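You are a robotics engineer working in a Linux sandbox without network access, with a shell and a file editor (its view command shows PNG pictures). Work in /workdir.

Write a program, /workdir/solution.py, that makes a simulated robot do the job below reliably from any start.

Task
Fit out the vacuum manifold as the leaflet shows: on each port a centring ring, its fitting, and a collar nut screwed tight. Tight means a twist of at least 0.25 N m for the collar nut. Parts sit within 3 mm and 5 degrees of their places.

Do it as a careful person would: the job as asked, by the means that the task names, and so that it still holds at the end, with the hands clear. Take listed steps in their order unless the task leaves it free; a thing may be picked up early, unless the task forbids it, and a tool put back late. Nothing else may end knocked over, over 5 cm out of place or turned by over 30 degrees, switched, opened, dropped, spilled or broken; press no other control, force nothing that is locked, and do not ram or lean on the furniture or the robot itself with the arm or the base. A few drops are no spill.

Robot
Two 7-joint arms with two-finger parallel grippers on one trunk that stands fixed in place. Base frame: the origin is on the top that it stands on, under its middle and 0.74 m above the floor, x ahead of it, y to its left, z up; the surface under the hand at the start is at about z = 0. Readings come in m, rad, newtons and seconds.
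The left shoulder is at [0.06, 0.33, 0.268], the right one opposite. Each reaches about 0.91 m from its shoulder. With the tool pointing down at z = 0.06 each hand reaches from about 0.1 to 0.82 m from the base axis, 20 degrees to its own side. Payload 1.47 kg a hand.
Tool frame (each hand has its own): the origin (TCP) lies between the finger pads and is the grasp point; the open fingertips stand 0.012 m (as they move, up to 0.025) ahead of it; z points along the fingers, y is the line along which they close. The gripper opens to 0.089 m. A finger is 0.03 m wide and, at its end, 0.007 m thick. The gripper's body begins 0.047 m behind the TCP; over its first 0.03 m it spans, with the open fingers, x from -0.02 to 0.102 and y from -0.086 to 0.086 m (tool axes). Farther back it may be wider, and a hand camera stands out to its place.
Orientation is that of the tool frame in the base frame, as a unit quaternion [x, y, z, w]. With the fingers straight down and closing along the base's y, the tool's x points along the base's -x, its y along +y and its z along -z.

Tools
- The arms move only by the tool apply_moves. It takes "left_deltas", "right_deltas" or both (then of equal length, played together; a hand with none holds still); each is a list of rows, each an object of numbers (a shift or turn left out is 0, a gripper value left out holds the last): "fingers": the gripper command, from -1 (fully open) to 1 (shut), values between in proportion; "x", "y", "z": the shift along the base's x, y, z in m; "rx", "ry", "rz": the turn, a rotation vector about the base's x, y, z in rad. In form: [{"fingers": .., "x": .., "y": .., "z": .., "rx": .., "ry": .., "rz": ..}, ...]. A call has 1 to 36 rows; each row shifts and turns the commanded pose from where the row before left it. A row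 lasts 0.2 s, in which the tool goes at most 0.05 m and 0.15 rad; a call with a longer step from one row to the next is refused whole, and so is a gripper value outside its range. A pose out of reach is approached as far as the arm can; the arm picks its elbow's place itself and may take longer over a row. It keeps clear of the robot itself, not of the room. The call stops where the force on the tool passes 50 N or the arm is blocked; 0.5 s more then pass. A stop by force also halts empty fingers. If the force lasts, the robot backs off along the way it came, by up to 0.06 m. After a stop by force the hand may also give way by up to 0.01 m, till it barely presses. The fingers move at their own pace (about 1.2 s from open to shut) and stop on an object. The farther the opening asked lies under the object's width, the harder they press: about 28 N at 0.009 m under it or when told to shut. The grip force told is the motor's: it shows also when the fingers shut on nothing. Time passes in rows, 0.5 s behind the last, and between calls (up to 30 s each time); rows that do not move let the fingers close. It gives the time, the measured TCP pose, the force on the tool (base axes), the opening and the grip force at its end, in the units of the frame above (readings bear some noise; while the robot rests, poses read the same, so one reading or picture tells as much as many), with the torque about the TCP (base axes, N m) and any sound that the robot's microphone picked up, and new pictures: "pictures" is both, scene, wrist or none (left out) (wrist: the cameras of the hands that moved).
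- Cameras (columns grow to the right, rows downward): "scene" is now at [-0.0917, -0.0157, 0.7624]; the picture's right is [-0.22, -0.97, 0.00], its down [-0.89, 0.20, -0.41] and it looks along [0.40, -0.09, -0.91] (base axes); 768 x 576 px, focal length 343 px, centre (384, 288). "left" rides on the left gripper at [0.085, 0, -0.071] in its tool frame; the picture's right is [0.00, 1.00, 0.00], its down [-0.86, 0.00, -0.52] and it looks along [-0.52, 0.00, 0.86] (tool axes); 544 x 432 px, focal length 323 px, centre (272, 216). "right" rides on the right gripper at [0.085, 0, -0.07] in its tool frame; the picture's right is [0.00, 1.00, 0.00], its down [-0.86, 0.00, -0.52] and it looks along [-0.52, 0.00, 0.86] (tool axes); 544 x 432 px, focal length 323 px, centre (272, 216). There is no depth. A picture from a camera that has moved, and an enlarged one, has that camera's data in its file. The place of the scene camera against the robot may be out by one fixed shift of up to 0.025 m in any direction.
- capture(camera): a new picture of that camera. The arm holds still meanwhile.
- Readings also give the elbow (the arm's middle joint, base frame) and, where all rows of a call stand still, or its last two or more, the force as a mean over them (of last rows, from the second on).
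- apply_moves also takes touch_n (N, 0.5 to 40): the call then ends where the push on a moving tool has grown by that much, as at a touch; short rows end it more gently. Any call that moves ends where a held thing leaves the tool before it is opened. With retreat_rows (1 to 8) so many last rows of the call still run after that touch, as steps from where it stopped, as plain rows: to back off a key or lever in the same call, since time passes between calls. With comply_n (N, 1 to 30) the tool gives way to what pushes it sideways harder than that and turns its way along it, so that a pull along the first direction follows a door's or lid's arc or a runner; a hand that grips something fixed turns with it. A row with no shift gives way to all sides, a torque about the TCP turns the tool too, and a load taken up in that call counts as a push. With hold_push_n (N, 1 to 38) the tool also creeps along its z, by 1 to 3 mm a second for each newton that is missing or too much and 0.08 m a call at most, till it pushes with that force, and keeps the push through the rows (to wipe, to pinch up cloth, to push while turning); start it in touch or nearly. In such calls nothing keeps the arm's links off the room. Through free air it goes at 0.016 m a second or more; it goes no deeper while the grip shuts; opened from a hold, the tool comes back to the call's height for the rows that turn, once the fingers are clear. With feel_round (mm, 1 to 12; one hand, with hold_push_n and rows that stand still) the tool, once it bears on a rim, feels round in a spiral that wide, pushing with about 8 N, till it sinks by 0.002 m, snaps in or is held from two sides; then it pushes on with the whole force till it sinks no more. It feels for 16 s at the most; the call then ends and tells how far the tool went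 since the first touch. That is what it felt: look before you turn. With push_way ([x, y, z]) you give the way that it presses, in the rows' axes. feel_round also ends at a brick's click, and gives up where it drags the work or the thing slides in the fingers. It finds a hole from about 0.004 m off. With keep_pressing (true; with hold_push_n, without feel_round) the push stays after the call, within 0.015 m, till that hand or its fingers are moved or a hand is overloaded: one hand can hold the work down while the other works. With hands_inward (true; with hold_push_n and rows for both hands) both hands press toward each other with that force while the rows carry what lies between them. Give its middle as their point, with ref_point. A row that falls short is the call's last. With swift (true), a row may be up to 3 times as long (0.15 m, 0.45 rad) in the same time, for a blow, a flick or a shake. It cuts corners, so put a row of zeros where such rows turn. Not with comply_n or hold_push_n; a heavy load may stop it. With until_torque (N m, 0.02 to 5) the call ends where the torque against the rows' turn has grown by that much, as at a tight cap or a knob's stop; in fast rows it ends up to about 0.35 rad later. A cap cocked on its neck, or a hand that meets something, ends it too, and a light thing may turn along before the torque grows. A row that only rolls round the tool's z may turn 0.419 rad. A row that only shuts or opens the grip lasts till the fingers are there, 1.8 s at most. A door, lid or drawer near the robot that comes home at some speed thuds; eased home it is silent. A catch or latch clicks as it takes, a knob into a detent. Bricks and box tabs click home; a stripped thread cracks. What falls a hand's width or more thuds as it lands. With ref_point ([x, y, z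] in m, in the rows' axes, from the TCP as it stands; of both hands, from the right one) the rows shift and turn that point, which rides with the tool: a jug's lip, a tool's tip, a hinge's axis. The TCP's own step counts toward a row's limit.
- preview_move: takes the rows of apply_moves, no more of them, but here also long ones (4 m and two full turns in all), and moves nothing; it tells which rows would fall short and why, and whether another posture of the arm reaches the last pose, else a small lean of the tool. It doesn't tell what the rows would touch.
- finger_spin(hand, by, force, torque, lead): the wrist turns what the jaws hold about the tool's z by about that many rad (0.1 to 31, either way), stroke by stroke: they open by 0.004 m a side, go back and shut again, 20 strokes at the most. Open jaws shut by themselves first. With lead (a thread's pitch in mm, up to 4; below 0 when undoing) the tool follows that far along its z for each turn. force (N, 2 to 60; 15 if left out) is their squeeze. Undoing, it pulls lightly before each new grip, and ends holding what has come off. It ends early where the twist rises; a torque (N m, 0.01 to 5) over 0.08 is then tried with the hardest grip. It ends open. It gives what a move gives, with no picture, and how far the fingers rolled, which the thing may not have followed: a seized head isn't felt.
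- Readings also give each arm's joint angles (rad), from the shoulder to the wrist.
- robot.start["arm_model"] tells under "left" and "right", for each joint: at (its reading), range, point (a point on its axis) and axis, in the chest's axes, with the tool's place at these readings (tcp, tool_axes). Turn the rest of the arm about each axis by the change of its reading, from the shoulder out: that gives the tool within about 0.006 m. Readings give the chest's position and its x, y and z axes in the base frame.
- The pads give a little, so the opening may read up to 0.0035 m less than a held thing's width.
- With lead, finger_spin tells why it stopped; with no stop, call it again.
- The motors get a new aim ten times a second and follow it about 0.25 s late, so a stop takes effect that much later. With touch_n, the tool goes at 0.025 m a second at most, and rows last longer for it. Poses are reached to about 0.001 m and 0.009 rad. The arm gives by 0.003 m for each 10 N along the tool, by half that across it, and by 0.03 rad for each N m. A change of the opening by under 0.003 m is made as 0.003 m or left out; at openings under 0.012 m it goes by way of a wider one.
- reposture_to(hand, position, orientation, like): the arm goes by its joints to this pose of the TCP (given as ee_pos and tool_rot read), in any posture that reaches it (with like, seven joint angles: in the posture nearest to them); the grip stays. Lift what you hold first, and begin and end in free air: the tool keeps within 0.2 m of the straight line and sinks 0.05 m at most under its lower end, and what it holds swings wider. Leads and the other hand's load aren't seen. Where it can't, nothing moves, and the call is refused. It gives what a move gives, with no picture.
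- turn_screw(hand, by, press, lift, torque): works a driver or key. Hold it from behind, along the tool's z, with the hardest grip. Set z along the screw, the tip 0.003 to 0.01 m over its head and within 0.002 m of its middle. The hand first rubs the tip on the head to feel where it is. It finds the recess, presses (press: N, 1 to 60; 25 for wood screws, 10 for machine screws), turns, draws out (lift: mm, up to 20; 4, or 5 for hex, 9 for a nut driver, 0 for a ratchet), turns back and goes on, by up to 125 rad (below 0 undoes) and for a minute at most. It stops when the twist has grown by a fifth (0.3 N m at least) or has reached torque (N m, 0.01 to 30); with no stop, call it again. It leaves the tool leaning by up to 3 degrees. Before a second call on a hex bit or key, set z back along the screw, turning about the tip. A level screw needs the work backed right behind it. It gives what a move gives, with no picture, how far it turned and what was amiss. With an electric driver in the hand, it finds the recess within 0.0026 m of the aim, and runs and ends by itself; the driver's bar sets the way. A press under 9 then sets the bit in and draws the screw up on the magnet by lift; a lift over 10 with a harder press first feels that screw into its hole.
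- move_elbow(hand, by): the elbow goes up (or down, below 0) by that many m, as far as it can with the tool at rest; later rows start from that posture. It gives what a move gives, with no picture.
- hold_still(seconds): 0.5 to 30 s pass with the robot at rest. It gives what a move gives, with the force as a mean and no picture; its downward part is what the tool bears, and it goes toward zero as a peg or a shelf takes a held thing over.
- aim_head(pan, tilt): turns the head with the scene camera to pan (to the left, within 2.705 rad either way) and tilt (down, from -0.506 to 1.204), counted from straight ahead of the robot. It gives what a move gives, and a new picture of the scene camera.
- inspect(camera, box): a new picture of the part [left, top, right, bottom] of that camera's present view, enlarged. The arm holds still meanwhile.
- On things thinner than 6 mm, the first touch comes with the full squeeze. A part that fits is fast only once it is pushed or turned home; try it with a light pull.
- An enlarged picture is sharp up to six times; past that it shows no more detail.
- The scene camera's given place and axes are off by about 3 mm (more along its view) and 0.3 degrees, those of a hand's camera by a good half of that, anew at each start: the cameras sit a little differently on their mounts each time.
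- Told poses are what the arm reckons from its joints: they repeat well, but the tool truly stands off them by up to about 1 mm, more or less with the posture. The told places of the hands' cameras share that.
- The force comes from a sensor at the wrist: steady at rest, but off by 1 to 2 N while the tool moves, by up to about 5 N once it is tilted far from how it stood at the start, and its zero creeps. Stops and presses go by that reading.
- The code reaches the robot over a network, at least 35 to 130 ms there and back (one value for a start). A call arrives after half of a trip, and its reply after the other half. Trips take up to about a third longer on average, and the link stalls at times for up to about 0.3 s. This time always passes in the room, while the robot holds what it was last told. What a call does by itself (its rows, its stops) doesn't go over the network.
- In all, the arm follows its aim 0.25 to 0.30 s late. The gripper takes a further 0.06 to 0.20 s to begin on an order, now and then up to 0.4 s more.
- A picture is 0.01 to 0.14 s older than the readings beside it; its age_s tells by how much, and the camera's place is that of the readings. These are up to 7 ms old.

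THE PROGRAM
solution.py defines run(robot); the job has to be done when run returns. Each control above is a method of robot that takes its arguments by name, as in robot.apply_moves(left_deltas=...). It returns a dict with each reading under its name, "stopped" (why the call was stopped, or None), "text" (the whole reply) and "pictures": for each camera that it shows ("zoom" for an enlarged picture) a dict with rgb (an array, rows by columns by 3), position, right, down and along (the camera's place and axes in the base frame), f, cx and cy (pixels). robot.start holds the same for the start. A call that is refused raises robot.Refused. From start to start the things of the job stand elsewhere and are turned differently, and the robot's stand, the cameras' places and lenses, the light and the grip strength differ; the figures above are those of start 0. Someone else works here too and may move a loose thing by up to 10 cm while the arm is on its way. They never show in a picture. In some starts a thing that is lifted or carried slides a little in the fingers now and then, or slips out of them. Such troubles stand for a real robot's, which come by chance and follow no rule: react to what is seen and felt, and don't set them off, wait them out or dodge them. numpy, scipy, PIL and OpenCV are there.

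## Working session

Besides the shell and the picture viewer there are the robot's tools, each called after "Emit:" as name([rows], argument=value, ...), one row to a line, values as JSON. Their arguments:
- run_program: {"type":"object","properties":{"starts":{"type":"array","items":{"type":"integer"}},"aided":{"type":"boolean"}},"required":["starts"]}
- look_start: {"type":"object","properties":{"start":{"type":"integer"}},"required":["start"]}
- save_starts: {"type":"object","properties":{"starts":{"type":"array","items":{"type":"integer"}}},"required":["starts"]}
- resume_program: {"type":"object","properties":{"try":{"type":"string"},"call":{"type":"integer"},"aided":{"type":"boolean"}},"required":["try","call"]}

Start 0 reads:
time_s: 0.0
left_ee_pos: [0.3867, 0.06, 0.2798]
left_tool_rot: [0.001, 1.0, -0.002, 0.001]
left_ft_force: [0.0, 0.0, 0.0]
left_moment: [0.0, 0.0, 0.0]
left_opening: 0.0889
left_gripper_force: 0.0
left_joint angles: [0.613, -0.183, 0.072, 2.087, 0.016, 1.234, -2.464]
left_elbow: [0.056, 0.328, 0.566]
right_ee_pos: [0.3868, -0.255, 0.2919]
right_tool_rot: [0.0, 1.0, 0.0, 0.0]
right_ft_force: [0.0, 0.0, 0.0]
right_moment: [0.0, 0.0, 0.0]
right_opening: 0.0889
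right_gripper_force: 0.1
right_joint angles: [1.286, -0.764, -0.771, 2.286, -0.508, 1.471, -2.41]
right_elbow: [0.046, -0.509, 0.505]
chest position: [0.0001, -0.0001, 0.268]
chest axes: [[1.0, 0.0004, 0.0], [-0.0004, 1.0, 0.0], [0.0, 0.0, 1.0]]
head pan, tilt: [-0.225, 1.147]
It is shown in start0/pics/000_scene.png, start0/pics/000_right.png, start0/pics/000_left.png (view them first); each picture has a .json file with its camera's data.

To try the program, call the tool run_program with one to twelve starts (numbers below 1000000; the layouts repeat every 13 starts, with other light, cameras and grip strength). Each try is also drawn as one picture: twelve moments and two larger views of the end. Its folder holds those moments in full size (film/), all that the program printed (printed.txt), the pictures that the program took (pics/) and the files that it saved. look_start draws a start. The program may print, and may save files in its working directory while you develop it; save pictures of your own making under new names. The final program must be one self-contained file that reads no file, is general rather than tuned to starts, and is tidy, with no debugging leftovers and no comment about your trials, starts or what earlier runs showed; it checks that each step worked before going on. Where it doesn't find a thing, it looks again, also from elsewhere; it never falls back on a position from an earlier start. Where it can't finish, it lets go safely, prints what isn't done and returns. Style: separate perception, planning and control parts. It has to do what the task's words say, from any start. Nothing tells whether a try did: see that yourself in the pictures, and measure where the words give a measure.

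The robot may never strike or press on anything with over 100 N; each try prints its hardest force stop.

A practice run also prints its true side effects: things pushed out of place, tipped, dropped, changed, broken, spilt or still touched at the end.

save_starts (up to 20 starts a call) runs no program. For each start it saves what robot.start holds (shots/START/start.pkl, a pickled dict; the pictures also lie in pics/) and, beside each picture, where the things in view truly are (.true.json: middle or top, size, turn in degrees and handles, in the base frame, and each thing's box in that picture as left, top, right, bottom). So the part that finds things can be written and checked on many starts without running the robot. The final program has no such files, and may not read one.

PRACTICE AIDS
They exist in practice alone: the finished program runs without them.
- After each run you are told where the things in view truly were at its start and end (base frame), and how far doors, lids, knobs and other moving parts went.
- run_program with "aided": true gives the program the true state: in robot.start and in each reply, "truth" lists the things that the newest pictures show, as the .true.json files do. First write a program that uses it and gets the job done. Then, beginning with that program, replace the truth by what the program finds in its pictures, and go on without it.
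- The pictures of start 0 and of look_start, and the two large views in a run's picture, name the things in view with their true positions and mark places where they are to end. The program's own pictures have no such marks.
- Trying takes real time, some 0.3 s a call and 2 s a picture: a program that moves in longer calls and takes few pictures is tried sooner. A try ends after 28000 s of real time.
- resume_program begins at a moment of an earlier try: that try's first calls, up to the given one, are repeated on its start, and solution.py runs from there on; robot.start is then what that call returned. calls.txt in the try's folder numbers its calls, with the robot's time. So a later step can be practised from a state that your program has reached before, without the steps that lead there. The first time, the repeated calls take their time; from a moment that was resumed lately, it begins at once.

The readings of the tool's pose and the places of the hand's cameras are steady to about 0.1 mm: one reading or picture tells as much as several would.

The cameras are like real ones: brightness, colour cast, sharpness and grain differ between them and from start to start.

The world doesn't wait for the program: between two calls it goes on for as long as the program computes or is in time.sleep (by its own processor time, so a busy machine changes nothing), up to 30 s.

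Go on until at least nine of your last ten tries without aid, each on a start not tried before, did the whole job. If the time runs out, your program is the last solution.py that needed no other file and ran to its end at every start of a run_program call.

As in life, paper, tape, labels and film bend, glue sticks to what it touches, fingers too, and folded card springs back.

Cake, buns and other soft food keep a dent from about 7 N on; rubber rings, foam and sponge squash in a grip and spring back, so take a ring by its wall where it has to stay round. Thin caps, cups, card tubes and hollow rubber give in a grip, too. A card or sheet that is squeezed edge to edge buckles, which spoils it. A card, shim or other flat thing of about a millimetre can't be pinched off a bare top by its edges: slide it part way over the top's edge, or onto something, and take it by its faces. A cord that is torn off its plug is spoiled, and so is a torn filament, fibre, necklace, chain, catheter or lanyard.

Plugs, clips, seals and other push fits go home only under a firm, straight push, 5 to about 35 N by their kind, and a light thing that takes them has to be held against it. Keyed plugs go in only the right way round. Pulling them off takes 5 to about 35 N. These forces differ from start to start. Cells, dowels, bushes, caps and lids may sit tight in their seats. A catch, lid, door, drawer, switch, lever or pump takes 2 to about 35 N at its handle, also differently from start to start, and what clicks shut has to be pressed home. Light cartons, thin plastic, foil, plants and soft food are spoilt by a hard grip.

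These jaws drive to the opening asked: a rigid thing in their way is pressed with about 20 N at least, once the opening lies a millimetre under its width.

```bash
cd /workdir; ls -laR . | head -50; cat start0/pics/*.json; nproc; free -g; python3 -c "import cv2, scipy, numpy; print(cv2.__version__, scipy.__version__, numpy.__version__)"
```

```text
.:
total 16
drwxr-xr-x  4 agent agent 4096 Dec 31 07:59 .
drwxr-xr-x 22 root  root  4096 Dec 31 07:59 ..
drwxr-xr-x  2 agent agent 4096 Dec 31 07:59 pics
drwxr-xr-x  3 agent agent 4096 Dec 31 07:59 start0

./pics:
total 8
drwxr-xr-x 2 agent agent 4096 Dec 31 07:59 .
drwxr-xr-x 4 agent agent 4096 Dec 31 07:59 ..

./start0:
total 12
drwxr-xr-x 3 agent agent 4096 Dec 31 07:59 .
drwxr-xr-x 4 agent agent 4096 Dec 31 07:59 ..
drwxr-xr-x 2 agent agent 4096 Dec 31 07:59 pics

./start0/pics:
total 1172
drwxr-xr-x 2 agent agent   4096 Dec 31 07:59 .
drwxr-xr-x 3 agent agent   4096 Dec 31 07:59 ..
-rw-r--r-- 1 agent agent    192 Jan  1  1970 000_left.json
-rw-r--r-- 1 agent agent 321547 Jan  1  1970 000_left.png
-rw-r--r-- 1 agent agent    192 Jan  1  1970 000_right.json
-rw-r--r-- 1 agent agent 306582 Jan  1  1970 000_right.png
-rw-r--r-- 1 agent agent    200 Jan  1  1970 000_scene.json
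-rw-r--r-- 1 agent agent 545866 Jan  1  1970 000_scene.png
{"position": [0.3017, 0.0605, 0.35], "right": [0.0005, 1.0, -0.002], "down": [0.8548, 0.0006, 0.5189], "along": [0.5189, -0.002, -0.8548], "f": 323.1, "cx": 272.0, "cy": 216.0, "age_s": 0.065}{"position": [0.3017, -0.2545, 0.363], "right": [-0.0004, 1.0, 0.0], "down": [0.8552, 0.0003, 0.5183], "along": [0.5183, 0.0002, -0.8552], "f": 323.1, "cx": 272.0, "cy": 216.0, "age_s": 0.081}{"position": [-0.0917, -0.0157, 0.7624], "right": [-0.2228, -0.9749, 0.0], "down": [-0.8888, 0.2031, -0.4109], "along": [0.4006, -0.0915, -0.9117], "f": 343.1, "cx": 384.0, "cy": 288.0, "age_s": 0.08}2
               total        used        free      shared  buff/cache   available
Mem:               3           0           3           0           0           3
Swap:              0           0           0
4.12.0 1.16.1 2.3.5
```

View /workdir/start0/pics/000_scene.png

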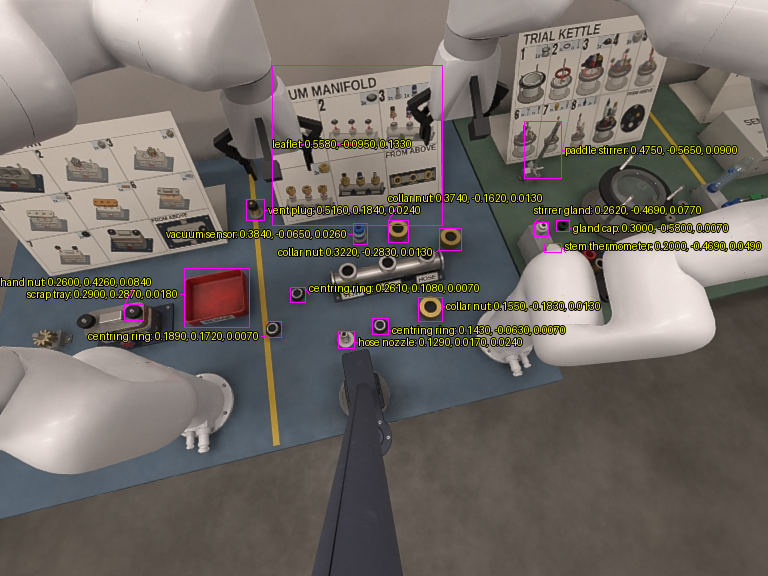

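View /workdir/start0/pics/000_right.png

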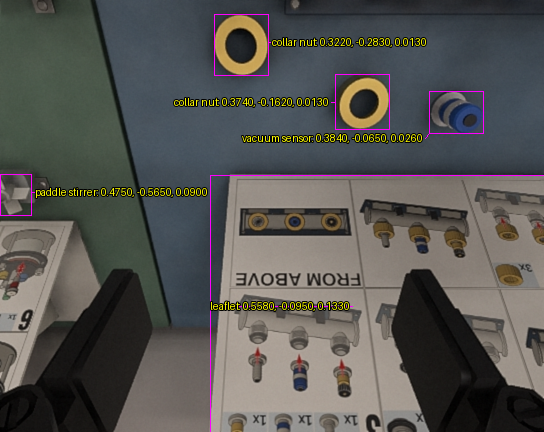

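View /workdir/start0/pics/000_left.png

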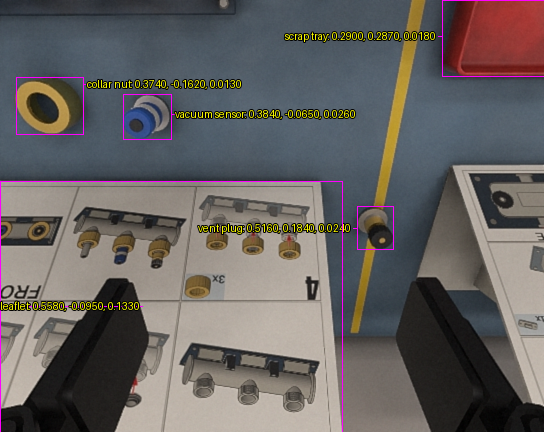

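Emit:
save_starts(starts=[0,1,2,3,4,5,6,7,8,9,10,11,12])

```text
shots/0: start.pkl, pics/000_scene.true.json, pics/000_right.true.json, pics/000_left.true.json
shots/1: start.pkl, pics/000_scene.true.json, pics/000_right.true.json, pics/000_left.true.json
shots/2: start.pkl, pics/000_scene.true.json, pics/000_right.true.json, pics/000_left.true.json
shots/3: start.pkl, pics/000_scene.true.json, pics/000_right.true.json, pics/000_left.true.json
shots/4: start.pkl, pics/000_scene.true.json, pics/000_right.true.json, pics/000_left.true.json
shots/5: start.pkl, pics/000_scene.true.json, pics/000_right.true.json, pics/000_left.true.json
shots/6: start.pkl, pics/000_scene.true.json, pics/000_right.true.json, pics/000_left.true.json
shots/7: start.pkl, pics/000_scene.true.json, pics/000_right.true.json, pics/000_left.true.json
shots/8: start.pkl, pics/000_scene.true.json, pics/000_right.true.json, pics/000_left.true.json
shots/9: start.pkl, pics/000_scene.true.json, pics/000_right.true.json, pics/000_left.true.json
shots/10: start.pkl, pics/000_scene.true.json, pics/000_right.true.json, pics/000_left.true.json
shots/11: start.pkl, pics/000_scene.true.json, pics/000_right.true.json, pics/000_left.true.json
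shots/12: start.pkl, pics/000_scene.true.json, pics/000_right.true.json, pics/000_left.true.json
```

```bash
cd /workdir; ls shots/0/pics; cat shots/0/pics/000_scene.true.json; python3 -c "
import pickle
d=pickle.load(open('shots/0/start.pkl','rb'))
for k,v in d.items():
    if k=='pictures':
        for c,p in v.items(): print(c,{a:(b if a!='rgb' else b.shape) for a,b in p.items()})
    else: print(k,repr(v))
"
```

```text
000_left.json
000_left.png
000_left.true.json
000_right.json
000_right.png
000_right.true.json
000_scene.json
000_scene.png
000_scene.true.json
{"time_s": 0.0, "things": [{"name": "centring ring", "centre": [0.143, -0.063, 0.007], "size": [0.036, 0.036, 0.014], "yaw": -12.0, "tilt": 0, "foot_top_z": [0.0, 0.014], "box": [372, 318, 388, 334]}, {"name": "vent plug", "centre": [0.516, 0.184, 0.024], "size": [0.036, 0.036, 0.047], "yaw": 163.0, "tilt": 0, "foot_top_z": [0.0, 0.047], "box": [246, 199, 264, 220]}, {"name": "centring ring", "centre": [0.189, 0.172, 0.007], "size": [0.036, 0.036, 0.014], "yaw": 82.0, "tilt": 0, "foot_top_z": [0.0, 0.014], "box": [265, 321, 281, 337]}, {"name": "vacuum sensor", "centre": [0.384, -0.065, 0.026], "size": [0.036, 0.036, 0.052], "yaw": -140.0, "tilt": 0, "foot_top_z": [0.0, 0.052], "box": [353, 223, 367, 244]}, {"name": "centring ring", "centre": [0.261, 0.108, 0.007], "size": [0.036, 0.036, 0.014], "yaw": 3.0, "tilt": 0, "foot_top_z": [0.0, 0.014], "box": [290, 287, 305, 302]}, {"name": "hose nozzle", "centre": [0.129, 0.017, 0.024], "size": [0.036, 0.036, 0.048], "yaw": -1.0, "tilt": 0, "foot_top_z": [0.0, 0.048], "box": [338, 331, 354, 348]}, {"name": "collar nut", "centre": [0.322, -0.283, 0.013], "size": [0.05, 0.05, 0.026], "yaw": -104.0, "tilt": 0, "foot_top_z": [0.0, 0.026], "box": [439, 228, 461, 250]},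 {"name": "collar nut", "centre": [0.155, -0.183, 0.013], "size": [0.05, 0.05, 0.026], "yaw": 109.0, "tilt": 0, "foot_top_z": [0.0, 0.026], "box": [418, 297, 442, 321]}, {"name": "collar nut", "centre": [0.374, -0.162, 0.013], "size": [0.05, 0.05, 0.026], "yaw": 107.0, "tilt": 0, "foot_top_z": [0.0, 0.026], "box": [388, 220, 408, 242]}, {"name": "leaflet", "centre": [0.558, -0.095, 0.133], "size": [0.42, 0.193, 0.265], "yaw": -90.0, "tilt": 0, "foot_top_z": [0.0, 0.265], "box": [272, 65, 442, 225]}, {"name": "stirrer gland", "centre": [0.262, -0.469, 0.077], "size": [0.026, 0.026, 0.046], "yaw": -90.0, "tilt": 0, "foot_top_z": [0.054, 0.1], "box": [534, 222, 548, 236]}, {"name": "stem thermometer", "centre": [0.2, -0.469, 0.049], "size": [0.034, 0.034, 0.09], "yaw": -90.0, "tilt": 0, "foot_top_z": [0.004, 0.094], "box": [544, 243, 561, 252]}, {"name": "scrap tray", "centre": [0.29, 0.287, 0.018], "size": [0.13, 0.11, 0.035], "yaw": -90.0, "tilt": 0, "foot_top_z": [0.0, 0.035], "box": [184, 268, 249, 327]}, {"name": "paddle stirrer", "centre": [0.475, -0.565, 0.09], "size": [0.051, 0.051, 0.18], "yaw": -90.0, "tilt": 0, "foot_top_z": [0.0, 0.18], "box": [524, 121, 561, 178]}, {"name": "hand nut", "centre": [0.26, 0.426, 0.084], "size": [0.03, 0.03, 0.017], "yaw": -90.0, "tilt": 0, "foot_top_z": [0.075, 0.092], "box": [124, 304, 143, 320]}, {"name": "gland cap", "centre": [0.3, -0.58, 0.007], "size": [0.026, 0.026, 0.014], "yaw": -90.0, "tilt": 0, "foot_top_z": [0.0, 0.014], "box": [556, 220, 569, 231]}]}stopped None
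text 'time_s: 0.0\nleft_ee_pos: [0.3867, 0.06, 0.2798]\nleft_tool_rot: [0.001, 1.0, -0.002, 0.001]\nleft_ft_force: [0.0, 0.0, 0.0]\nleft_moment: [0.0, 0.0, 0.0]\nleft_opening: 0.0889\nleft_gripper_force: 0.0\nleft_joint angles: [0.613, -0.183, 0.072, 2.087, 0.016, 1.234, -2.464]\nleft_elbow: [0.056, 0.328, 0.566]\nright_ee_pos: [0.3868, -0.255, 0.2919]\nright_tool_rot: [0.0, 1.0, 0.0, 0.0]\nright_ft_force: [0.0, 0.0, 0.0]\nright_moment: [0.0, 0.0, 0.0]\nright_opening: 0.0889\nright_gripper_force: 0.1\nright_joint angles: [1.286, -0.764, -0.771, 2.286, -0.508, 1.471, -2.41]\nright_elbow: [0.046, -0.509, 0.505]\nchest position: [0.0001, -0.0001, 0.268]\nchest axes: [[1.0, 0.0004, 0.0], [-0.0004, 1.0, 0.0], [0.0, 0.0, 1.0]]\nhead pan, tilt: [-0.225, 1.147]'
time_s 0.0
left_ee_pos [0.3867, 0.06, 0.2798]
left_tool_rot [0.001, 1.0, -0.002, 0.001]
left_ft_force [0.0, 0.0, 0.0]
left_moment [0.0, 0.0, 0.0]
left_opening 0.0889
left_gripper_force 0.0
left_joint angles [0.613, -0.183, 0.072, 2.087, 0.016, 1.234, -2.464]
left_elbow [0.056, 0.328, 0.566]
right_ee_pos [0.3868, -0.255, 0.2919]
right_tool_rot [0.0, 1.0, 0.0, 0.0]
right_ft_force [0.0, 0.0, 0.0]
right_moment [0.0, 0.0, 0.0]
right_opening 0.0889
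right_gripper_force 0.1
right_joint angles [1.286, -0.764, -0.771, 2.286, -0.508, 1.471, -2.41]
right_elbow [0.046, -0.509, 0.505]
chest position [0.0001, -0.0001, 0.268]
chest axes [[1.0, 0.0004, 0.0], [-0.0004, 1.0, 0.0], [0.0, 0.0, 1.0]]
head pan, tilt [-0.225, 1.147]
scene {'position': array([-0.0917, -0.0157,  0.7624]), 'right': array([-0.2228, -0.9749,  0.    ]), 'down': array([-0.8888,  0.2031, -0.4109]), 'along': array([ 0.4006, -0.0915, -0.9117]), 'f': 343.1, 'cx': 384.0, 'cy': 288.0, 'age_s': 0.08, 'rgb': (576, 768, 3)}
right {'position': array([ 0.3017, -0.2545,  0.363 ]), 'right': array([-4.e-04,  1.e+00,  0.e+00]), 'down': array([8.552e-01, 3.000e-04, 5.183e-01]), 'along': array([ 5.183e-01,  2.000e-04, -8.552e-01]), 'f': 323.1, 'cx': 272.0, 'cy': 216.0, 'age_s': 0.081, 'rgb': (432, 544, 3)}
left {'position': array([0.3017, 0.0605, 0.35  ]), 'right': array([ 5.e-04,  1.e+00, -2.e-03]), 'down': array([8.548e-01, 6.000e-04, 5.189e-01]), 'along': array([ 0.5189, -0.002 , -0.8548]), 'f': 323.1, 'cx': 272.0, 'cy': 216.0, 'age_s': 0.065, 'rgb': (432, 544, 3)}
arm_model {'left': {'at': [0.61296, -0.18309, 0.07173, 2.08776, 0.01501, 1.2336, -2.46458], 'range': [[-3.05433, 3.05433], [-2.02458, 2.05949], [-3.05433, 3.05433], [-0.05236, 3.15905], [-3.05433, 3.05433], [-1.65806, 3.10669], [-3.05433, 3.05433]], 'point': [[0.06, 0.33, 0.0], [0.06, 0.33, 0.0], [0.0164, 0.3607, 0.2881], [0.0563, 0.328, 0.2977], [0.3272, 0.108, 0.2585], [0.3272, 0.108, 0.2585], [0.3865, 0.06, 0.1617]], 'axis': [[0.0, 0.0, -1.0], [0.5753, 0.8179, 0.0], [0.149, -0.1048, -0.9833], [0.6315, 0.7753, 0.0131], [-0.7351, 0.5933, 0.3281], [0.6278, 0.7784, -0.001], [-0.0016, 0.0026, 1.0]], 'slides': [False, False, False, False, False, False, False], 'tcp': [0.3867, 0.0596, 0.0119], 'tool_axes': [[-1.0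, 0.0017, -0.0016], [0.0017, 1.0, -0.0026], [0.0016, -0.0026, -1.0]]}, 'right': {'at': [1.28683, -0.76498, -0.77213, 2.28725, -0.50789, 1.47079, -2.411], 'range': [[-3.05433, 3.05433], [-2.02458, 2.05949], [-3.05433, 3.05433], [-0.05236, 3.15905], [-3.05433, 3.05433], [-1.65806, 3.10669], [-3.05433, 3.05433]], 'point': [[0.06, -0.33, 0.0], [0.06, -0.33, 0.0], [0.0031, -0.5248, 0.2114], [0.0459, -0.509, 0.2374], [0.3301, -0.3054, 0.2708], [0.3301, -0.3054, 0.2708], [0.3868, -0.2548, 0.1738]], 'axis': [[0.0, 0.0, 1.0], [-0.9599, 0.2802, 0.0], [-0.1941, -0.6648, 0.7214], [-0.5466, 0.6839, 0.4832], [0.7418, 0.6632, -0.0996], [-0.6666, 0.7454, -0.0009], [0.0009, -0.0005, -1.0]], 'slides': [False, False, False, False, False, False, False], 'tcp': [0.3869, -0.2549, 0.024], 'tool_axes': [[-1.0, 0.0009, -0.0009], [0.0009, 1.0, -0.0005], [0.0009, -0.0005, -1.0]]}}
```

```bash
cd /workdir; mkdir -p view; python3 -c "
import pickle,json,numpy as np
from PIL import Image
ims=[]
for s in range(13):
    d=pickle.load(open(f'shots/{s}/start.pkl','rb'))
    print(s,d['left_ee_pos'],d['right_ee_pos'],d['head pan, tilt'],d['chest position'],d['pictures']['scene']['f'],d['pictures']['left']['f'],d['pictures']['right']['f'])
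    seen={}
    for c in ('scene','left','right'):
        for t in json.load(open(f'shots/{s}/pics/000_{c}.true.json'))['things']:
            seen[(t['name'],tuple(t['centre']))]=t
    for k in sorted(seen): print('    ',k,seen[k]['size'],seen[k]['yaw'],seen[k]['tilt'])
    ims.append(d['pictures']['scene']['rgb'][:440])
for j in range(0,13,4):
    g=ims[j:j+4]
    while len(g)<4: g.append(np.zeros_like(ims[0]))
    Image.fromarray(np.vstack([np.hstack(g[:2]),np.hstack(g[2:])])).save(f'view/scenes{j}.png')
"
```

```text
0 [0.3867, 0.06, 0.2798] [0.3868, -0.255, 0.2919] [-0.225, 1.147] [0.0001, -0.0001, 0.268] 343.1 323.1 323.1
     ('centring ring', (0.143, -0.063, 0.007)) [0.036, 0.036, 0.014] -12.0 0
     ('centring ring', (0.189, 0.172, 0.007)) [0.036, 0.036, 0.014] 82.0 0
     ('centring ring', (0.261, 0.108, 0.007)) [0.036, 0.036, 0.014] 3.0 0
     ('collar nut', (0.155, -0.183, 0.013)) [0.05, 0.05, 0.026] 109.0 0
     ('collar nut', (0.322, -0.283, 0.013)) [0.05, 0.05, 0.026] -104.0 0
     ('collar nut', (0.374, -0.162, 0.013)) [0.05, 0.05, 0.026] 107.0 0
     ('gland cap', (0.3, -0.58, 0.007)) [0.026, 0.026, 0.014] -90.0 0
     ('hand nut', (0.26, 0.426, 0.084)) [0.03, 0.03, 0.017] -90.0 0
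     ('hose nozzle', (0.129, 0.017, 0.024)) [0.036, 0.036, 0.048] -1.0 0
     ('leaflet', (0.558, -0.095, 0.133)) [0.42, 0.193, 0.265] -90.0 0
     ('paddle stirrer', (0.475, -0.565, 0.09)) [0.051, 0.051, 0.18] -90.0 0
     ('scrap tray', (0.29, 0.287, 0.018)) [0.13, 0.11, 0.035] -90.0 0
     ('stem thermometer', (0.2, -0.469, 0.049)) [0.034, 0.034, 0.09] -90.0 0
     ('stirrer gland', (0.262, -0.469, 0.077)) [0.026, 0.026, 0.046] -90.0 0
     ('vacuum sensor', (0.384, -0.065, 0.026)) [0.036, 0.036, 0.052] -140.0 0
     ('vent plug', (0.516, 0.184, 0.024)) [0.036, 0.036, 0.047] 163.0 0
1 [0.4558, -0.0814, 0.2913] [0.1863, -0.71, 0.2807] [-0.648, 1.07] [-0.0, -0.0001, 0.2681] 384.8 323.1 323.1
     ('centring ring', (0.129, -0.119, 0.007)) [0.036, 0.036, 0.014] 113.0 0
     ('centring ring', (0.262, -0.199, 0.007)) [0.036, 0.036, 0.014] 146.0 0
     ('centring ring', (0.367, -0.276, 0.007)) [0.036, 0.036, 0.014] -28.0 0
     ('collar nut', (0.118, -0.588, 0.013)) [0.05, 0.05, 0.026] 42.0 0
     ('collar nut', (0.363, -0.515, 0.013)) [0.05, 0.05, 0.026] -55.0 0
     ('collar nut', (0.391, -0.367, 0.013)) [0.05, 0.05, 0.026] 76.0 0
     ('gland cap', (0.3, -0.88, 0.007)) [0.026, 0.026, 0.014] -90.0 0
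     ('head plate', (0.152, -0.895, 0.022)) [0.147, 0.144, 0.044] 90.0 0
     ('hose nozzle', (0.136, -0.487, 0.024)) [0.036, 0.036, 0.048] 136.0 0
     ('leaflet', (0.539, 0.172, 0.133)) [0.42, 0.193, 0.265] -90.0 0
     ('scrap tray', (0.29, -0.013, 0.018)) [0.13, 0.11, 0.035] -90.0 0
     ('stem thermometer', (0.2, -0.769, 0.049)) [0.034, 0.034, 0.09] -90.0 0
     ('stirrer gland', (0.262, -0.769, 0.077)) [0.026, 0.026, 0.046] -90.0 0
     ('thermometer pocket', (0.138, -0.769, 0.05)) [0.024, 0.024, 0.084] -90.0 0
     ('vacuum sensor', (0.435, -0.096, 0.026)) [0.036, 0.036, 0.052] 166.0 0
     ('vent plug', (0.18, -0.326, 0.024)) [0.036, 0.036, 0.047] -93.0 0
2 [0.4626, -0.0139, 0.2991] [0.4271, -0.3598, 0.2798] [-0.311, 1.086] [0.0001, 0.0001, 0.2679] 368.8 323.1 323.1
     ('centring ring', (0.159, -0.016, 0.007)) [0.036, 0.036, 0.014] 81.0 0
     ('centring ring', (0.22, 0.058, 0.007)) [0.036, 0.036, 0.014] 129.0 0
     ('centring ring', (0.388, -0.073, 0.007)) [0.036, 0.036, 0.014] 118.0 0
     ('collar nut', (0.146, -0.154, 0.013)) [0.05, 0.05, 0.026] 77.0 0
     ('collar nut', (0.333, -0.286, 0.013)) [0.05, 0.05, 0.026] -121.0 0
     ('collar nut', (0.397, -0.404, 0.013)) [0.05, 0.05, 0.026] -168.0 0
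     ('hose nozzle', (0.299, 0.087, 0.024)) [0.036, 0.036, 0.048] -24.0 0
     ('leaflet', (0.572, -0.138, 0.133)) [0.42, 0.193, 0.265] -97.0 0
     ('paddle stirrer', (0.475, -0.615, 0.09)) [0.051, 0.051, 0.18] -90.0 0
     ('scrap tray', (0.29, 0.237, 0.018)) [0.13, 0.11, 0.035] -90.0 0
     ('vacuum sensor', (0.378, 0.12, 0.026)) [0.036, 0.036, 0.052] 99.0 0
     ('vent plug', (0.358, -0.2, 0.024)) [0.036, 0.036, 0.047] -53.0 0
3 [0.3795, 0.0967, 0.3119] [0.4087, -0.2164, 0.3249] [-0.101, 1.133] [-0.0, 0.0001, 0.2679] 325.3 323.1 323.1
     ('centring ring', (0.156, -0.164, 0.007)) [0.036, 0.036, 0.014] 140.0 0
     ('centring ring', (0.372, -0.077, 0.007)) [0.036, 0.036, 0.014] 23.0 0
     ('centring ring', (0.451, 0.202, 0.007)) [0.036, 0.036, 0.014] 164.0 0
     ('collar nut', (0.337, 0.097, 0.013)) [0.05, 0.05, 0.026] 81.0 0
     ('collar nut', (0.36, -0.25, 0.013)) [0.05, 0.05, 0.026] 128.0 0
     ('collar nut', (0.377, -0.165, 0.013)) [0.05, 0.05, 0.026] -161.0 0
     ('hand nut', (0.26, 0.426, 0.084)) [0.03, 0.03, 0.017] -90.0 0
     ('hose nozzle', (0.226, 0.068, 0.024)) [0.036, 0.036, 0.048] -5.0 0
     ('leaflet', (0.588, -0.131, 0.133)) [0.42, 0.193, 0.265] -87.0 0
     ('paddle stirrer', (0.475, -0.565, 0.09)) [0.051, 0.051, 0.18] -90.0 0
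     ('scrap tray', (0.29, 0.287, 0.018)) [0.13, 0.11, 0.035] -90.0 0
     ('stem thermometer', (0.2, -0.469, 0.049)) [0.034, 0.034, 0.09] -90.0 0
     ('stirrer gland', (0.262, -0.469, 0.077)) [0.026, 0.026, 0.046] -90.0 0
     ('vacuum sensor', (0.135, 0.168, 0.026)) [0.036, 0.036, 0.052] -121.0 0
     ('vent plug', (0.172, -0.062, 0.024)) [0.036, 0.036, 0.047] -84.0 0
4 [0.3891, 0.0447, 0.3202] [0.3593, -0.3957, 0.3165] [-0.276, 1.145] [-0.0001, -0.0, 0.268] 394.8 323.1 323.1
     ('centring ring', (0.115, 0.009, 0.007)) [0.036, 0.036, 0.014] -57.0 0
     ('centring ring', (0.252, 0.099, 0.007)) [0.036, 0.036, 0.014] 147.0 0
     ('centring ring', (0.398, -0.183, 0.007)) [0.036, 0.036, 0.014] 98.0 0
     ('collar nut', (0.192, -0.082, 0.013)) [0.05, 0.05, 0.026] 148.0 0
     ('collar nut', (0.399, -0.05, 0.013)) [0.05, 0.05, 0.026] -45.0 0
     ('gland cap', (0.3, -0.58, 0.007)) [0.026, 0.026, 0.014] -90.0 0
     ('glass kettle', (0.303, -0.725, 0.07)) [0.166, 0.166, 0.14] -90.0 0
     ('hose nozzle', (0.461, 0.171, 0.024)) [0.036, 0.036, 0.048] 117.0 0
     ('leaflet', (0.567, -0.138, 0.133)) [0.42, 0.193, 0.265] -89.0 0
     ('paddle stirrer', (0.475, -0.565, 0.09)) [0.051, 0.051, 0.18] -90.0 0
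     ('scrap tray', (0.29, 0.287, 0.018)) [0.13, 0.11, 0.035] -90.0 0
     ('stirrer gland', (0.262, -0.469, 0.077)) [0.026, 0.026, 0.046] -90.0 0
     ('vacuum sensor', (0.338, -0.159, 0.026)) [0.036, 0.036, 0.052] -3.0 0
     ('vent plug', (0.341, -0.266, 0.024)) [0.036, 0.036, 0.047] 108.0 0
5 [0.462, 0.0261, 0.3544] [0.3487, -0.3041, 0.3549] [-0.117, 1.138] [-0.0001, -0.0001, 0.268] 322.3 323.1 323.1
     ('centring ring', (0.096, -0.056, 0.007)) [0.036, 0.036, 0.014] 180.0 0
     ('centring ring', (0.158, -0.001, 0.007)) [0.036, 0.036, 0.014] 144.0 0
     ('centring ring', (0.188, 0.211, 0.007)) [0.036, 0.036, 0.014] -29.0 0
     ('collar nut', (0.157, -0.258, 0.013)) [0.05, 0.05, 0.026] -28.0 0
     ('collar nut', (0.371, -0.113, 0.013)) [0.05, 0.05, 0.026] -18.0 0
     ('collar nut', (0.402, -0.295, 0.013)) [0.05, 0.05, 0.026] -176.0 0
     ('gland cap', (0.3, -0.58, 0.007)) [0.026, 0.026, 0.014] -90.0 0
     ('hose nozzle', (0.362, 0.158, 0.024)) [0.036, 0.036, 0.048] 67.0 0
     ('leaflet', (0.587, -0.087, 0.133)) [0.42, 0.193, 0.265] -95.0 0
     ('paddle stirrer', (0.475, -0.565, 0.09)) [0.051, 0.051, 0.18] -90.0 0
     ('stem thermometer', (0.2, -0.469, 0.049)) [0.034, 0.034, 0.09] -90.0 0
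     ('stirrer gland', (0.262, -0.469, 0.077)) [0.026, 0.026, 0.046] -90.0 0
     ('vacuum sensor', (0.355, -0.04, 0.026)) [0.036, 0.036, 0.052] -50.0 0
     ('vent plug', (0.27, 0.141, 0.024)) [0.036, 0.036, 0.047] 60.0 0
6 [0.4624, -0.0142, 0.283] [0.3823, -0.4415, 0.3157] [-0.133, 1.18] [0.0001, -0.0, 0.268] 297.3 323.1 323.1
     ('centring ring', (0.06, -0.08, 0.007)) [0.036, 0.036, 0.014] 71.0 0
     ('centring ring', (0.095, 0.119, 0.007)) [0.036, 0.036, 0.014] -166.0 0
     ('centring ring', (0.265, 0.029, 0.007)) [0.036, 0.036, 0.014] -91.0 0
     ('collar nut', (0.243, -0.364, 0.013)) [0.05, 0.05, 0.026] 75.0 0
     ('collar nut', (0.326, -0.343, 0.013)) [0.05, 0.05, 0.026] 173.0 0
     ('collar nut', (0.362, -0.182, 0.013)) [0.05, 0.05, 0.026] -43.0 0
     ('glass kettle', (0.253, -0.775, 0.07)) [0.166, 0.166, 0.14] -90.0 0
     ('hose nozzle', (0.079, -0.157, 0.024)) [0.036, 0.036, 0.048] -97.0 0
     ('leaflet', (0.535, -0.194, 0.133)) [0.42, 0.193, 0.265] -93.0 0
     ('leaflet', (0.574, -0.775, 0.133)) [0.42, 0.193, 0.265] -90.0 0
     ('paddle stirrer', (0.425, -0.615, 0.09)) [0.051, 0.051, 0.18] -90.0 0
     ('scrap tray', (0.24, 0.237, 0.018)) [0.13, 0.11, 0.035] -90.0 0
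     ('vacuum sensor', (0.313, -0.046, 0.026)) [0.036, 0.036, 0.052] 47.0 0
     ('vent plug', (0.35, 0.132, 0.024)) [0.036, 0.036, 0.047] -2.0 0
7 [0.481, 0.0941, 0.2838] [0.3331, -0.3216, 0.355] [-0.234, 1.15] [0.0, -0.0001, 0.268] 307.5 323.1 323.1
     ('centring ring', (0.026, 0.097, 0.007)) [0.036, 0.036, 0.014] -108.0 0
     ('centring ring', (0.35, -0.035, 0.007)) [0.036, 0.036, 0.014] -161.0 0
     ('centring ring', (0.359, 0.029, 0.007)) [0.036, 0.036, 0.014] 57.0 0
     ('collar nut', (0.155, -0.128, 0.013)) [0.05, 0.05, 0.026] 26.0 0
     ('collar nut', (0.328, -0.302, 0.013)) [0.05, 0.05, 0.026] -35.0 0
     ('collar nut', (0.499, -0.359, 0.013)) [0.05, 0.05, 0.026] 167.0 0
     ('gland cap', (0.3, -0.58, 0.007)) [0.026, 0.026, 0.014] -90.0 0
     ('hose nozzle', (0.266, 0.18, 0.024)) [0.036, 0.036, 0.048] -34.0 0
     ('leaflet', (0.529, -0.09, 0.133)) [0.42, 0.193, 0.265] -94.0 0
     ('leaflet', (0.539, 0.472, 0.133)) [0.42, 0.193, 0.265] -90.0 0
     ('paddle stirrer', (0.475, -0.565, 0.09)) [0.051, 0.051, 0.18] -90.0 0
     ('scrap tray', (0.29, 0.287, 0.018)) [0.13, 0.11, 0.035] -90.0 0
     ('stem thermometer', (0.2, -0.469, 0.049)) [0.034, 0.034, 0.09] -90.0 0
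     ('stirrer gland', (0.262, -0.469, 0.077)) [0.026, 0.026, 0.046] -90.0 0
     ('vacuum sensor', (0.211, 0.076, 0.026)) [0.036, 0.036, 0.052] -31.0 0
     ('vent plug', (0.363, -0.218, 0.024)) [0.036, 0.036, 0.047] -19.0 0
8 [0.3183, 0.0318, 0.3783] [0.3491, -0.3034, 0.3479] [-0.178, 1.108] [0.0001, 0.0001, 0.268] 311.2 323.1 323.1
     ('centring ring', (0.289, 0.182, 0.007)) [0.036, 0.036, 0.014] 11.0 0
     ('centring ring', (0.347, -0.041, 0.007)) [0.036, 0.036, 0.014] 88.0 0
     ('centring ring', (0.403, -0.047, 0.007)) [0.036, 0.036, 0.014] 3.0 0
     ('collar nut', (0.144, -0.188, 0.013)) [0.05, 0.05, 0.026] 71.0 0
     ('collar nut', (0.323, -0.334, 0.013)) [0.05, 0.05, 0.026] -71.0 0
     ('collar nut', (0.4, -0.15, 0.013)) [0.05, 0.05, 0.026] 120.0 0
     ('gland cap', (0.3, -0.58, 0.007)) [0.026, 0.026, 0.014] -90.0 0
     ('hose nozzle', (0.145, -0.093, 0.024)) [0.036, 0.036, 0.048] -59.0 0
     ('leaflet', (0.56, -0.173, 0.133)) [0.42, 0.193, 0.265] -91.0 0
     ('paddle stirrer', (0.475, -0.565, 0.09)) [0.051, 0.051, 0.18] -90.0 0
     ('scrap tray', (0.29, 0.287, 0.018)) [0.13, 0.11, 0.035] -90.0 0
     ('stem thermometer', (0.2, -0.469, 0.049)) [0.034, 0.034, 0.09] -90.0 0
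     ('stirrer gland', (0.262, -0.469, 0.077)) [0.026, 0.026, 0.046] -90.0 0
     ('vacuum sensor', (0.347, 0.046, 0.026)) [0.036, 0.036, 0.052] -8.0 0
     ('vent plug', (0.443, 0.181, 0.024)) [0.036, 0.036, 0.047] 10.0 0
9 [0.4629, -0.0062, 0.3752] [0.3958, -0.4103, 0.3114] [-0.103, 1.061] [-0.0001, 0.0002, 0.268] 294.8 323.1 323.1
     ('centring ring', (0.082, -0.026, 0.007)) [0.036, 0.036, 0.014] 63.0 0
     ('centring ring', (0.134, -0.179, 0.007)) [0.036, 0.036, 0.014] 50.0 0
     ('centring ring', (0.297, 0.067, 0.007)) [0.036, 0.036, 0.014] 179.0 0
     ('collar nut', (0.17, -0.045, 0.013)) [0.05, 0.05, 0.026] -20.0 0
     ('collar nut', (0.257, -0.318, 0.013)) [0.05, 0.05, 0.026] 80.0 0
     ('collar nut', (0.331, -0.156, 0.013)) [0.05, 0.05, 0.026] 71.0 0
     ('gland cap', (0.3, -0.58, 0.007)) [0.026, 0.026, 0.014] -90.0 0
     ('glass kettle', (0.303, -0.725, 0.07)) [0.166, 0.166, 0.14] -90.0 0
     ('hose nozzle', (0.275, 0.167, 0.024)) [0.036, 0.036, 0.048] 53.0 0
     ('leaflet', (0.549, -0.068, 0.133)) [0.42, 0.193, 0.265] -90.0 0
     ('leaflet', (0.624, -0.725, 0.133)) [0.42, 0.193, 0.265] -90.0 0
     ('paddle stirrer', (0.475, -0.565, 0.09)) [0.051, 0.051, 0.18] -90.0 0
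     ('vacuum sensor', (0.429, 0.207, 0.026)) [0.036, 0.036, 0.052] 170.0 0
     ('vent plug', (0.373, -0.06, 0.024)) [0.036, 0.036, 0.047] -174.0 0
10 [0.4236, 0.1875, 0.3004] [0.4243, -0.1846, 0.2987] [0.141, 1.196] [0.0, -0.0, 0.268] 318.6 323.1 323.1
     ('bearing plate', (0.26, 0.472, 0.061)) [0.114, 0.051, 0.01] -90.0 0
     ('centring ring', (0.138, 0.054, 0.007)) [0.036, 0.036, 0.014] -97.0 0
     ('centring ring', (0.22, 0.18, 0.007)) [0.036, 0.036, 0.014] -8.0 0
     ('centring ring', (0.355, 0.013, 0.007)) [0.036, 0.036, 0.014] 112.0 0
     ('collar nut', (0.132, -0.167, 0.013)) [0.05, 0.05, 0.026] 17.0 0
     ('collar nut', (0.361, -0.073, 0.013)) [0.05, 0.05, 0.026] -9.0 0
     ('collar nut', (0.38, -0.181, 0.013)) [0.05, 0.05, 0.026] 166.0 0
     ('hand nut', (0.26, 0.426, 0.084)) [0.03, 0.03, 0.017] -90.0 0
     ('hose nozzle', (0.164, -0.016, 0.024)) [0.036, 0.036, 0.048] -62.0 0
     ('leaflet', (0.539, 0.472, 0.133)) [0.42, 0.193, 0.265] -90.0 0
     ('leaflet', (0.566, -0.133, 0.133)) [0.42, 0.193, 0.265] -85.0 0
     ('pump cover', (0.26, 0.472, 0.077)) [0.114, 0.054, 0.021] -90.0 0
     ('scrap tray', (0.29, 0.287, 0.018)) [0.13, 0.11, 0.035] -90.0 0
     ('stirrer gland', (0.262, -0.469, 0.077)) [0.026, 0.026, 0.046] -90.0 0
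     ('vacuum sensor', (0.152, 0.115, 0.026)) [0.036, 0.036, 0.052] -34.0 0
     ('vent plug', (0.292, 0.12, 0.024)) [0.036, 0.036, 0.047] -82.0 0
11 [0.3774, 0.1072, 0.3258] [0.4528, -0.3863, 0.3122] [-0.202, 1.122] [-0.0001, 0.0, 0.2679] 389.2 323.1 323.1
     ('centring ring', (0.392, 0.019, 0.007)) [0.036, 0.036, 0.014] 65.0 0
     ('centring ring', (0.399, -0.063, 0.007)) [0.036, 0.036, 0.014] -87.0 0
     ('centring ring', (0.47, 0.17, 0.007)) [0.036, 0.036, 0.014] 52.0 0
     ('collar nut', (0.212, -0.32, 0.013)) [0.05, 0.05, 0.026] 175.0 0
     ('collar nut', (0.342, -0.161, 0.013)) [0.05, 0.05, 0.026] -153.0 0
     ('collar nut', (0.365, -0.298, 0.013)) [0.05, 0.05, 0.026] -16.0 0
     ('hand nut', (0.26, 0.426, 0.084)) [0.03, 0.03, 0.017] -90.0 0
     ('hose nozzle', (0.153, -0.039, 0.024)) [0.036, 0.036, 0.048] 149.0 0
     ('leaflet', (0.579, -0.107, 0.133)) [0.42, 0.193, 0.265] -91.0 0
     ('leaflet', (0.624, -0.725, 0.133)) [0.42, 0.193, 0.265] -90.0 0
     ('paddle stirrer', (0.475, -0.565, 0.09)) [0.051, 0.051, 0.18] -90.0 0
     ('scrap tray', (0.29, 0.287, 0.018)) [0.13, 0.11, 0.035] -90.0 0
     ('vacuum sensor', (0.191, 0.183, 0.026)) [0.036, 0.036, 0.052] 127.0 0
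     ('vent plug', (0.166, 0.112, 0.024)) [0.036, 0.036, 0.047] 148.0 0
12 [0.4625, -0.0144, 0.3676] [0.0687, -0.7306, 0.3782] [-0.75, 1.061] [0.0001, 0.0001, 0.268] 364.8 323.1 323.1
     ('centring ring', (0.13, -0.061, 0.007)) [0.036, 0.036, 0.014] -97.0 0
     ('centring ring', (0.367, -0.146, 0.007)) [0.036, 0.036, 0.014] 59.0 0
     ('centring ring', (0.442, -0.124, 0.007)) [0.036, 0.036, 0.014] 45.0 0
     ('collar nut', (0.085, -0.571, 0.013)) [0.05, 0.05, 0.026] 155.0 0
     ('collar nut', (0.195, -0.419, 0.013)) [0.05, 0.05, 0.026] -56.0 0
     ('collar nut', (0.372, -0.584, 0.013)) [0.05, 0.05, 0.026] -154.0 0
     ('hand nut', (0.26, 0.126, 0.084)) [0.03, 0.03, 0.017] -90.0 0
     ('hose nozzle', (0.325, -0.322, 0.024)) [0.036, 0.036, 0.048] 44.0 0
     ('leaflet', (0.539, 0.172, 0.133)) [0.42, 0.193, 0.265] -90.0 0
     ('pump cover', (0.26, 0.172, 0.077)) [0.114, 0.054, 0.021] -90.0 0
     ('scrap tray', (0.29, -0.013, 0.018)) [0.13, 0.11, 0.035] -90.0 0
     ('stem thermometer', (0.2, -0.769, 0.049)) [0.034, 0.034, 0.09] -90.0 0
     ('stirrer gland', (0.262, -0.769, 0.077)) [0.026, 0.026, 0.046] -90.0 0
     ('thermometer pocket', (0.138, -0.769, 0.05)) [0.024, 0.024, 0.084] -90.0 0
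     ('vacuum sensor', (0.216, -0.223, 0.026)) [0.036, 0.036, 0.052] -79.0 0
     ('vent plug', (0.145, -0.173, 0.024)) [0.036, 0.036, 0.047] -38.0 0
```

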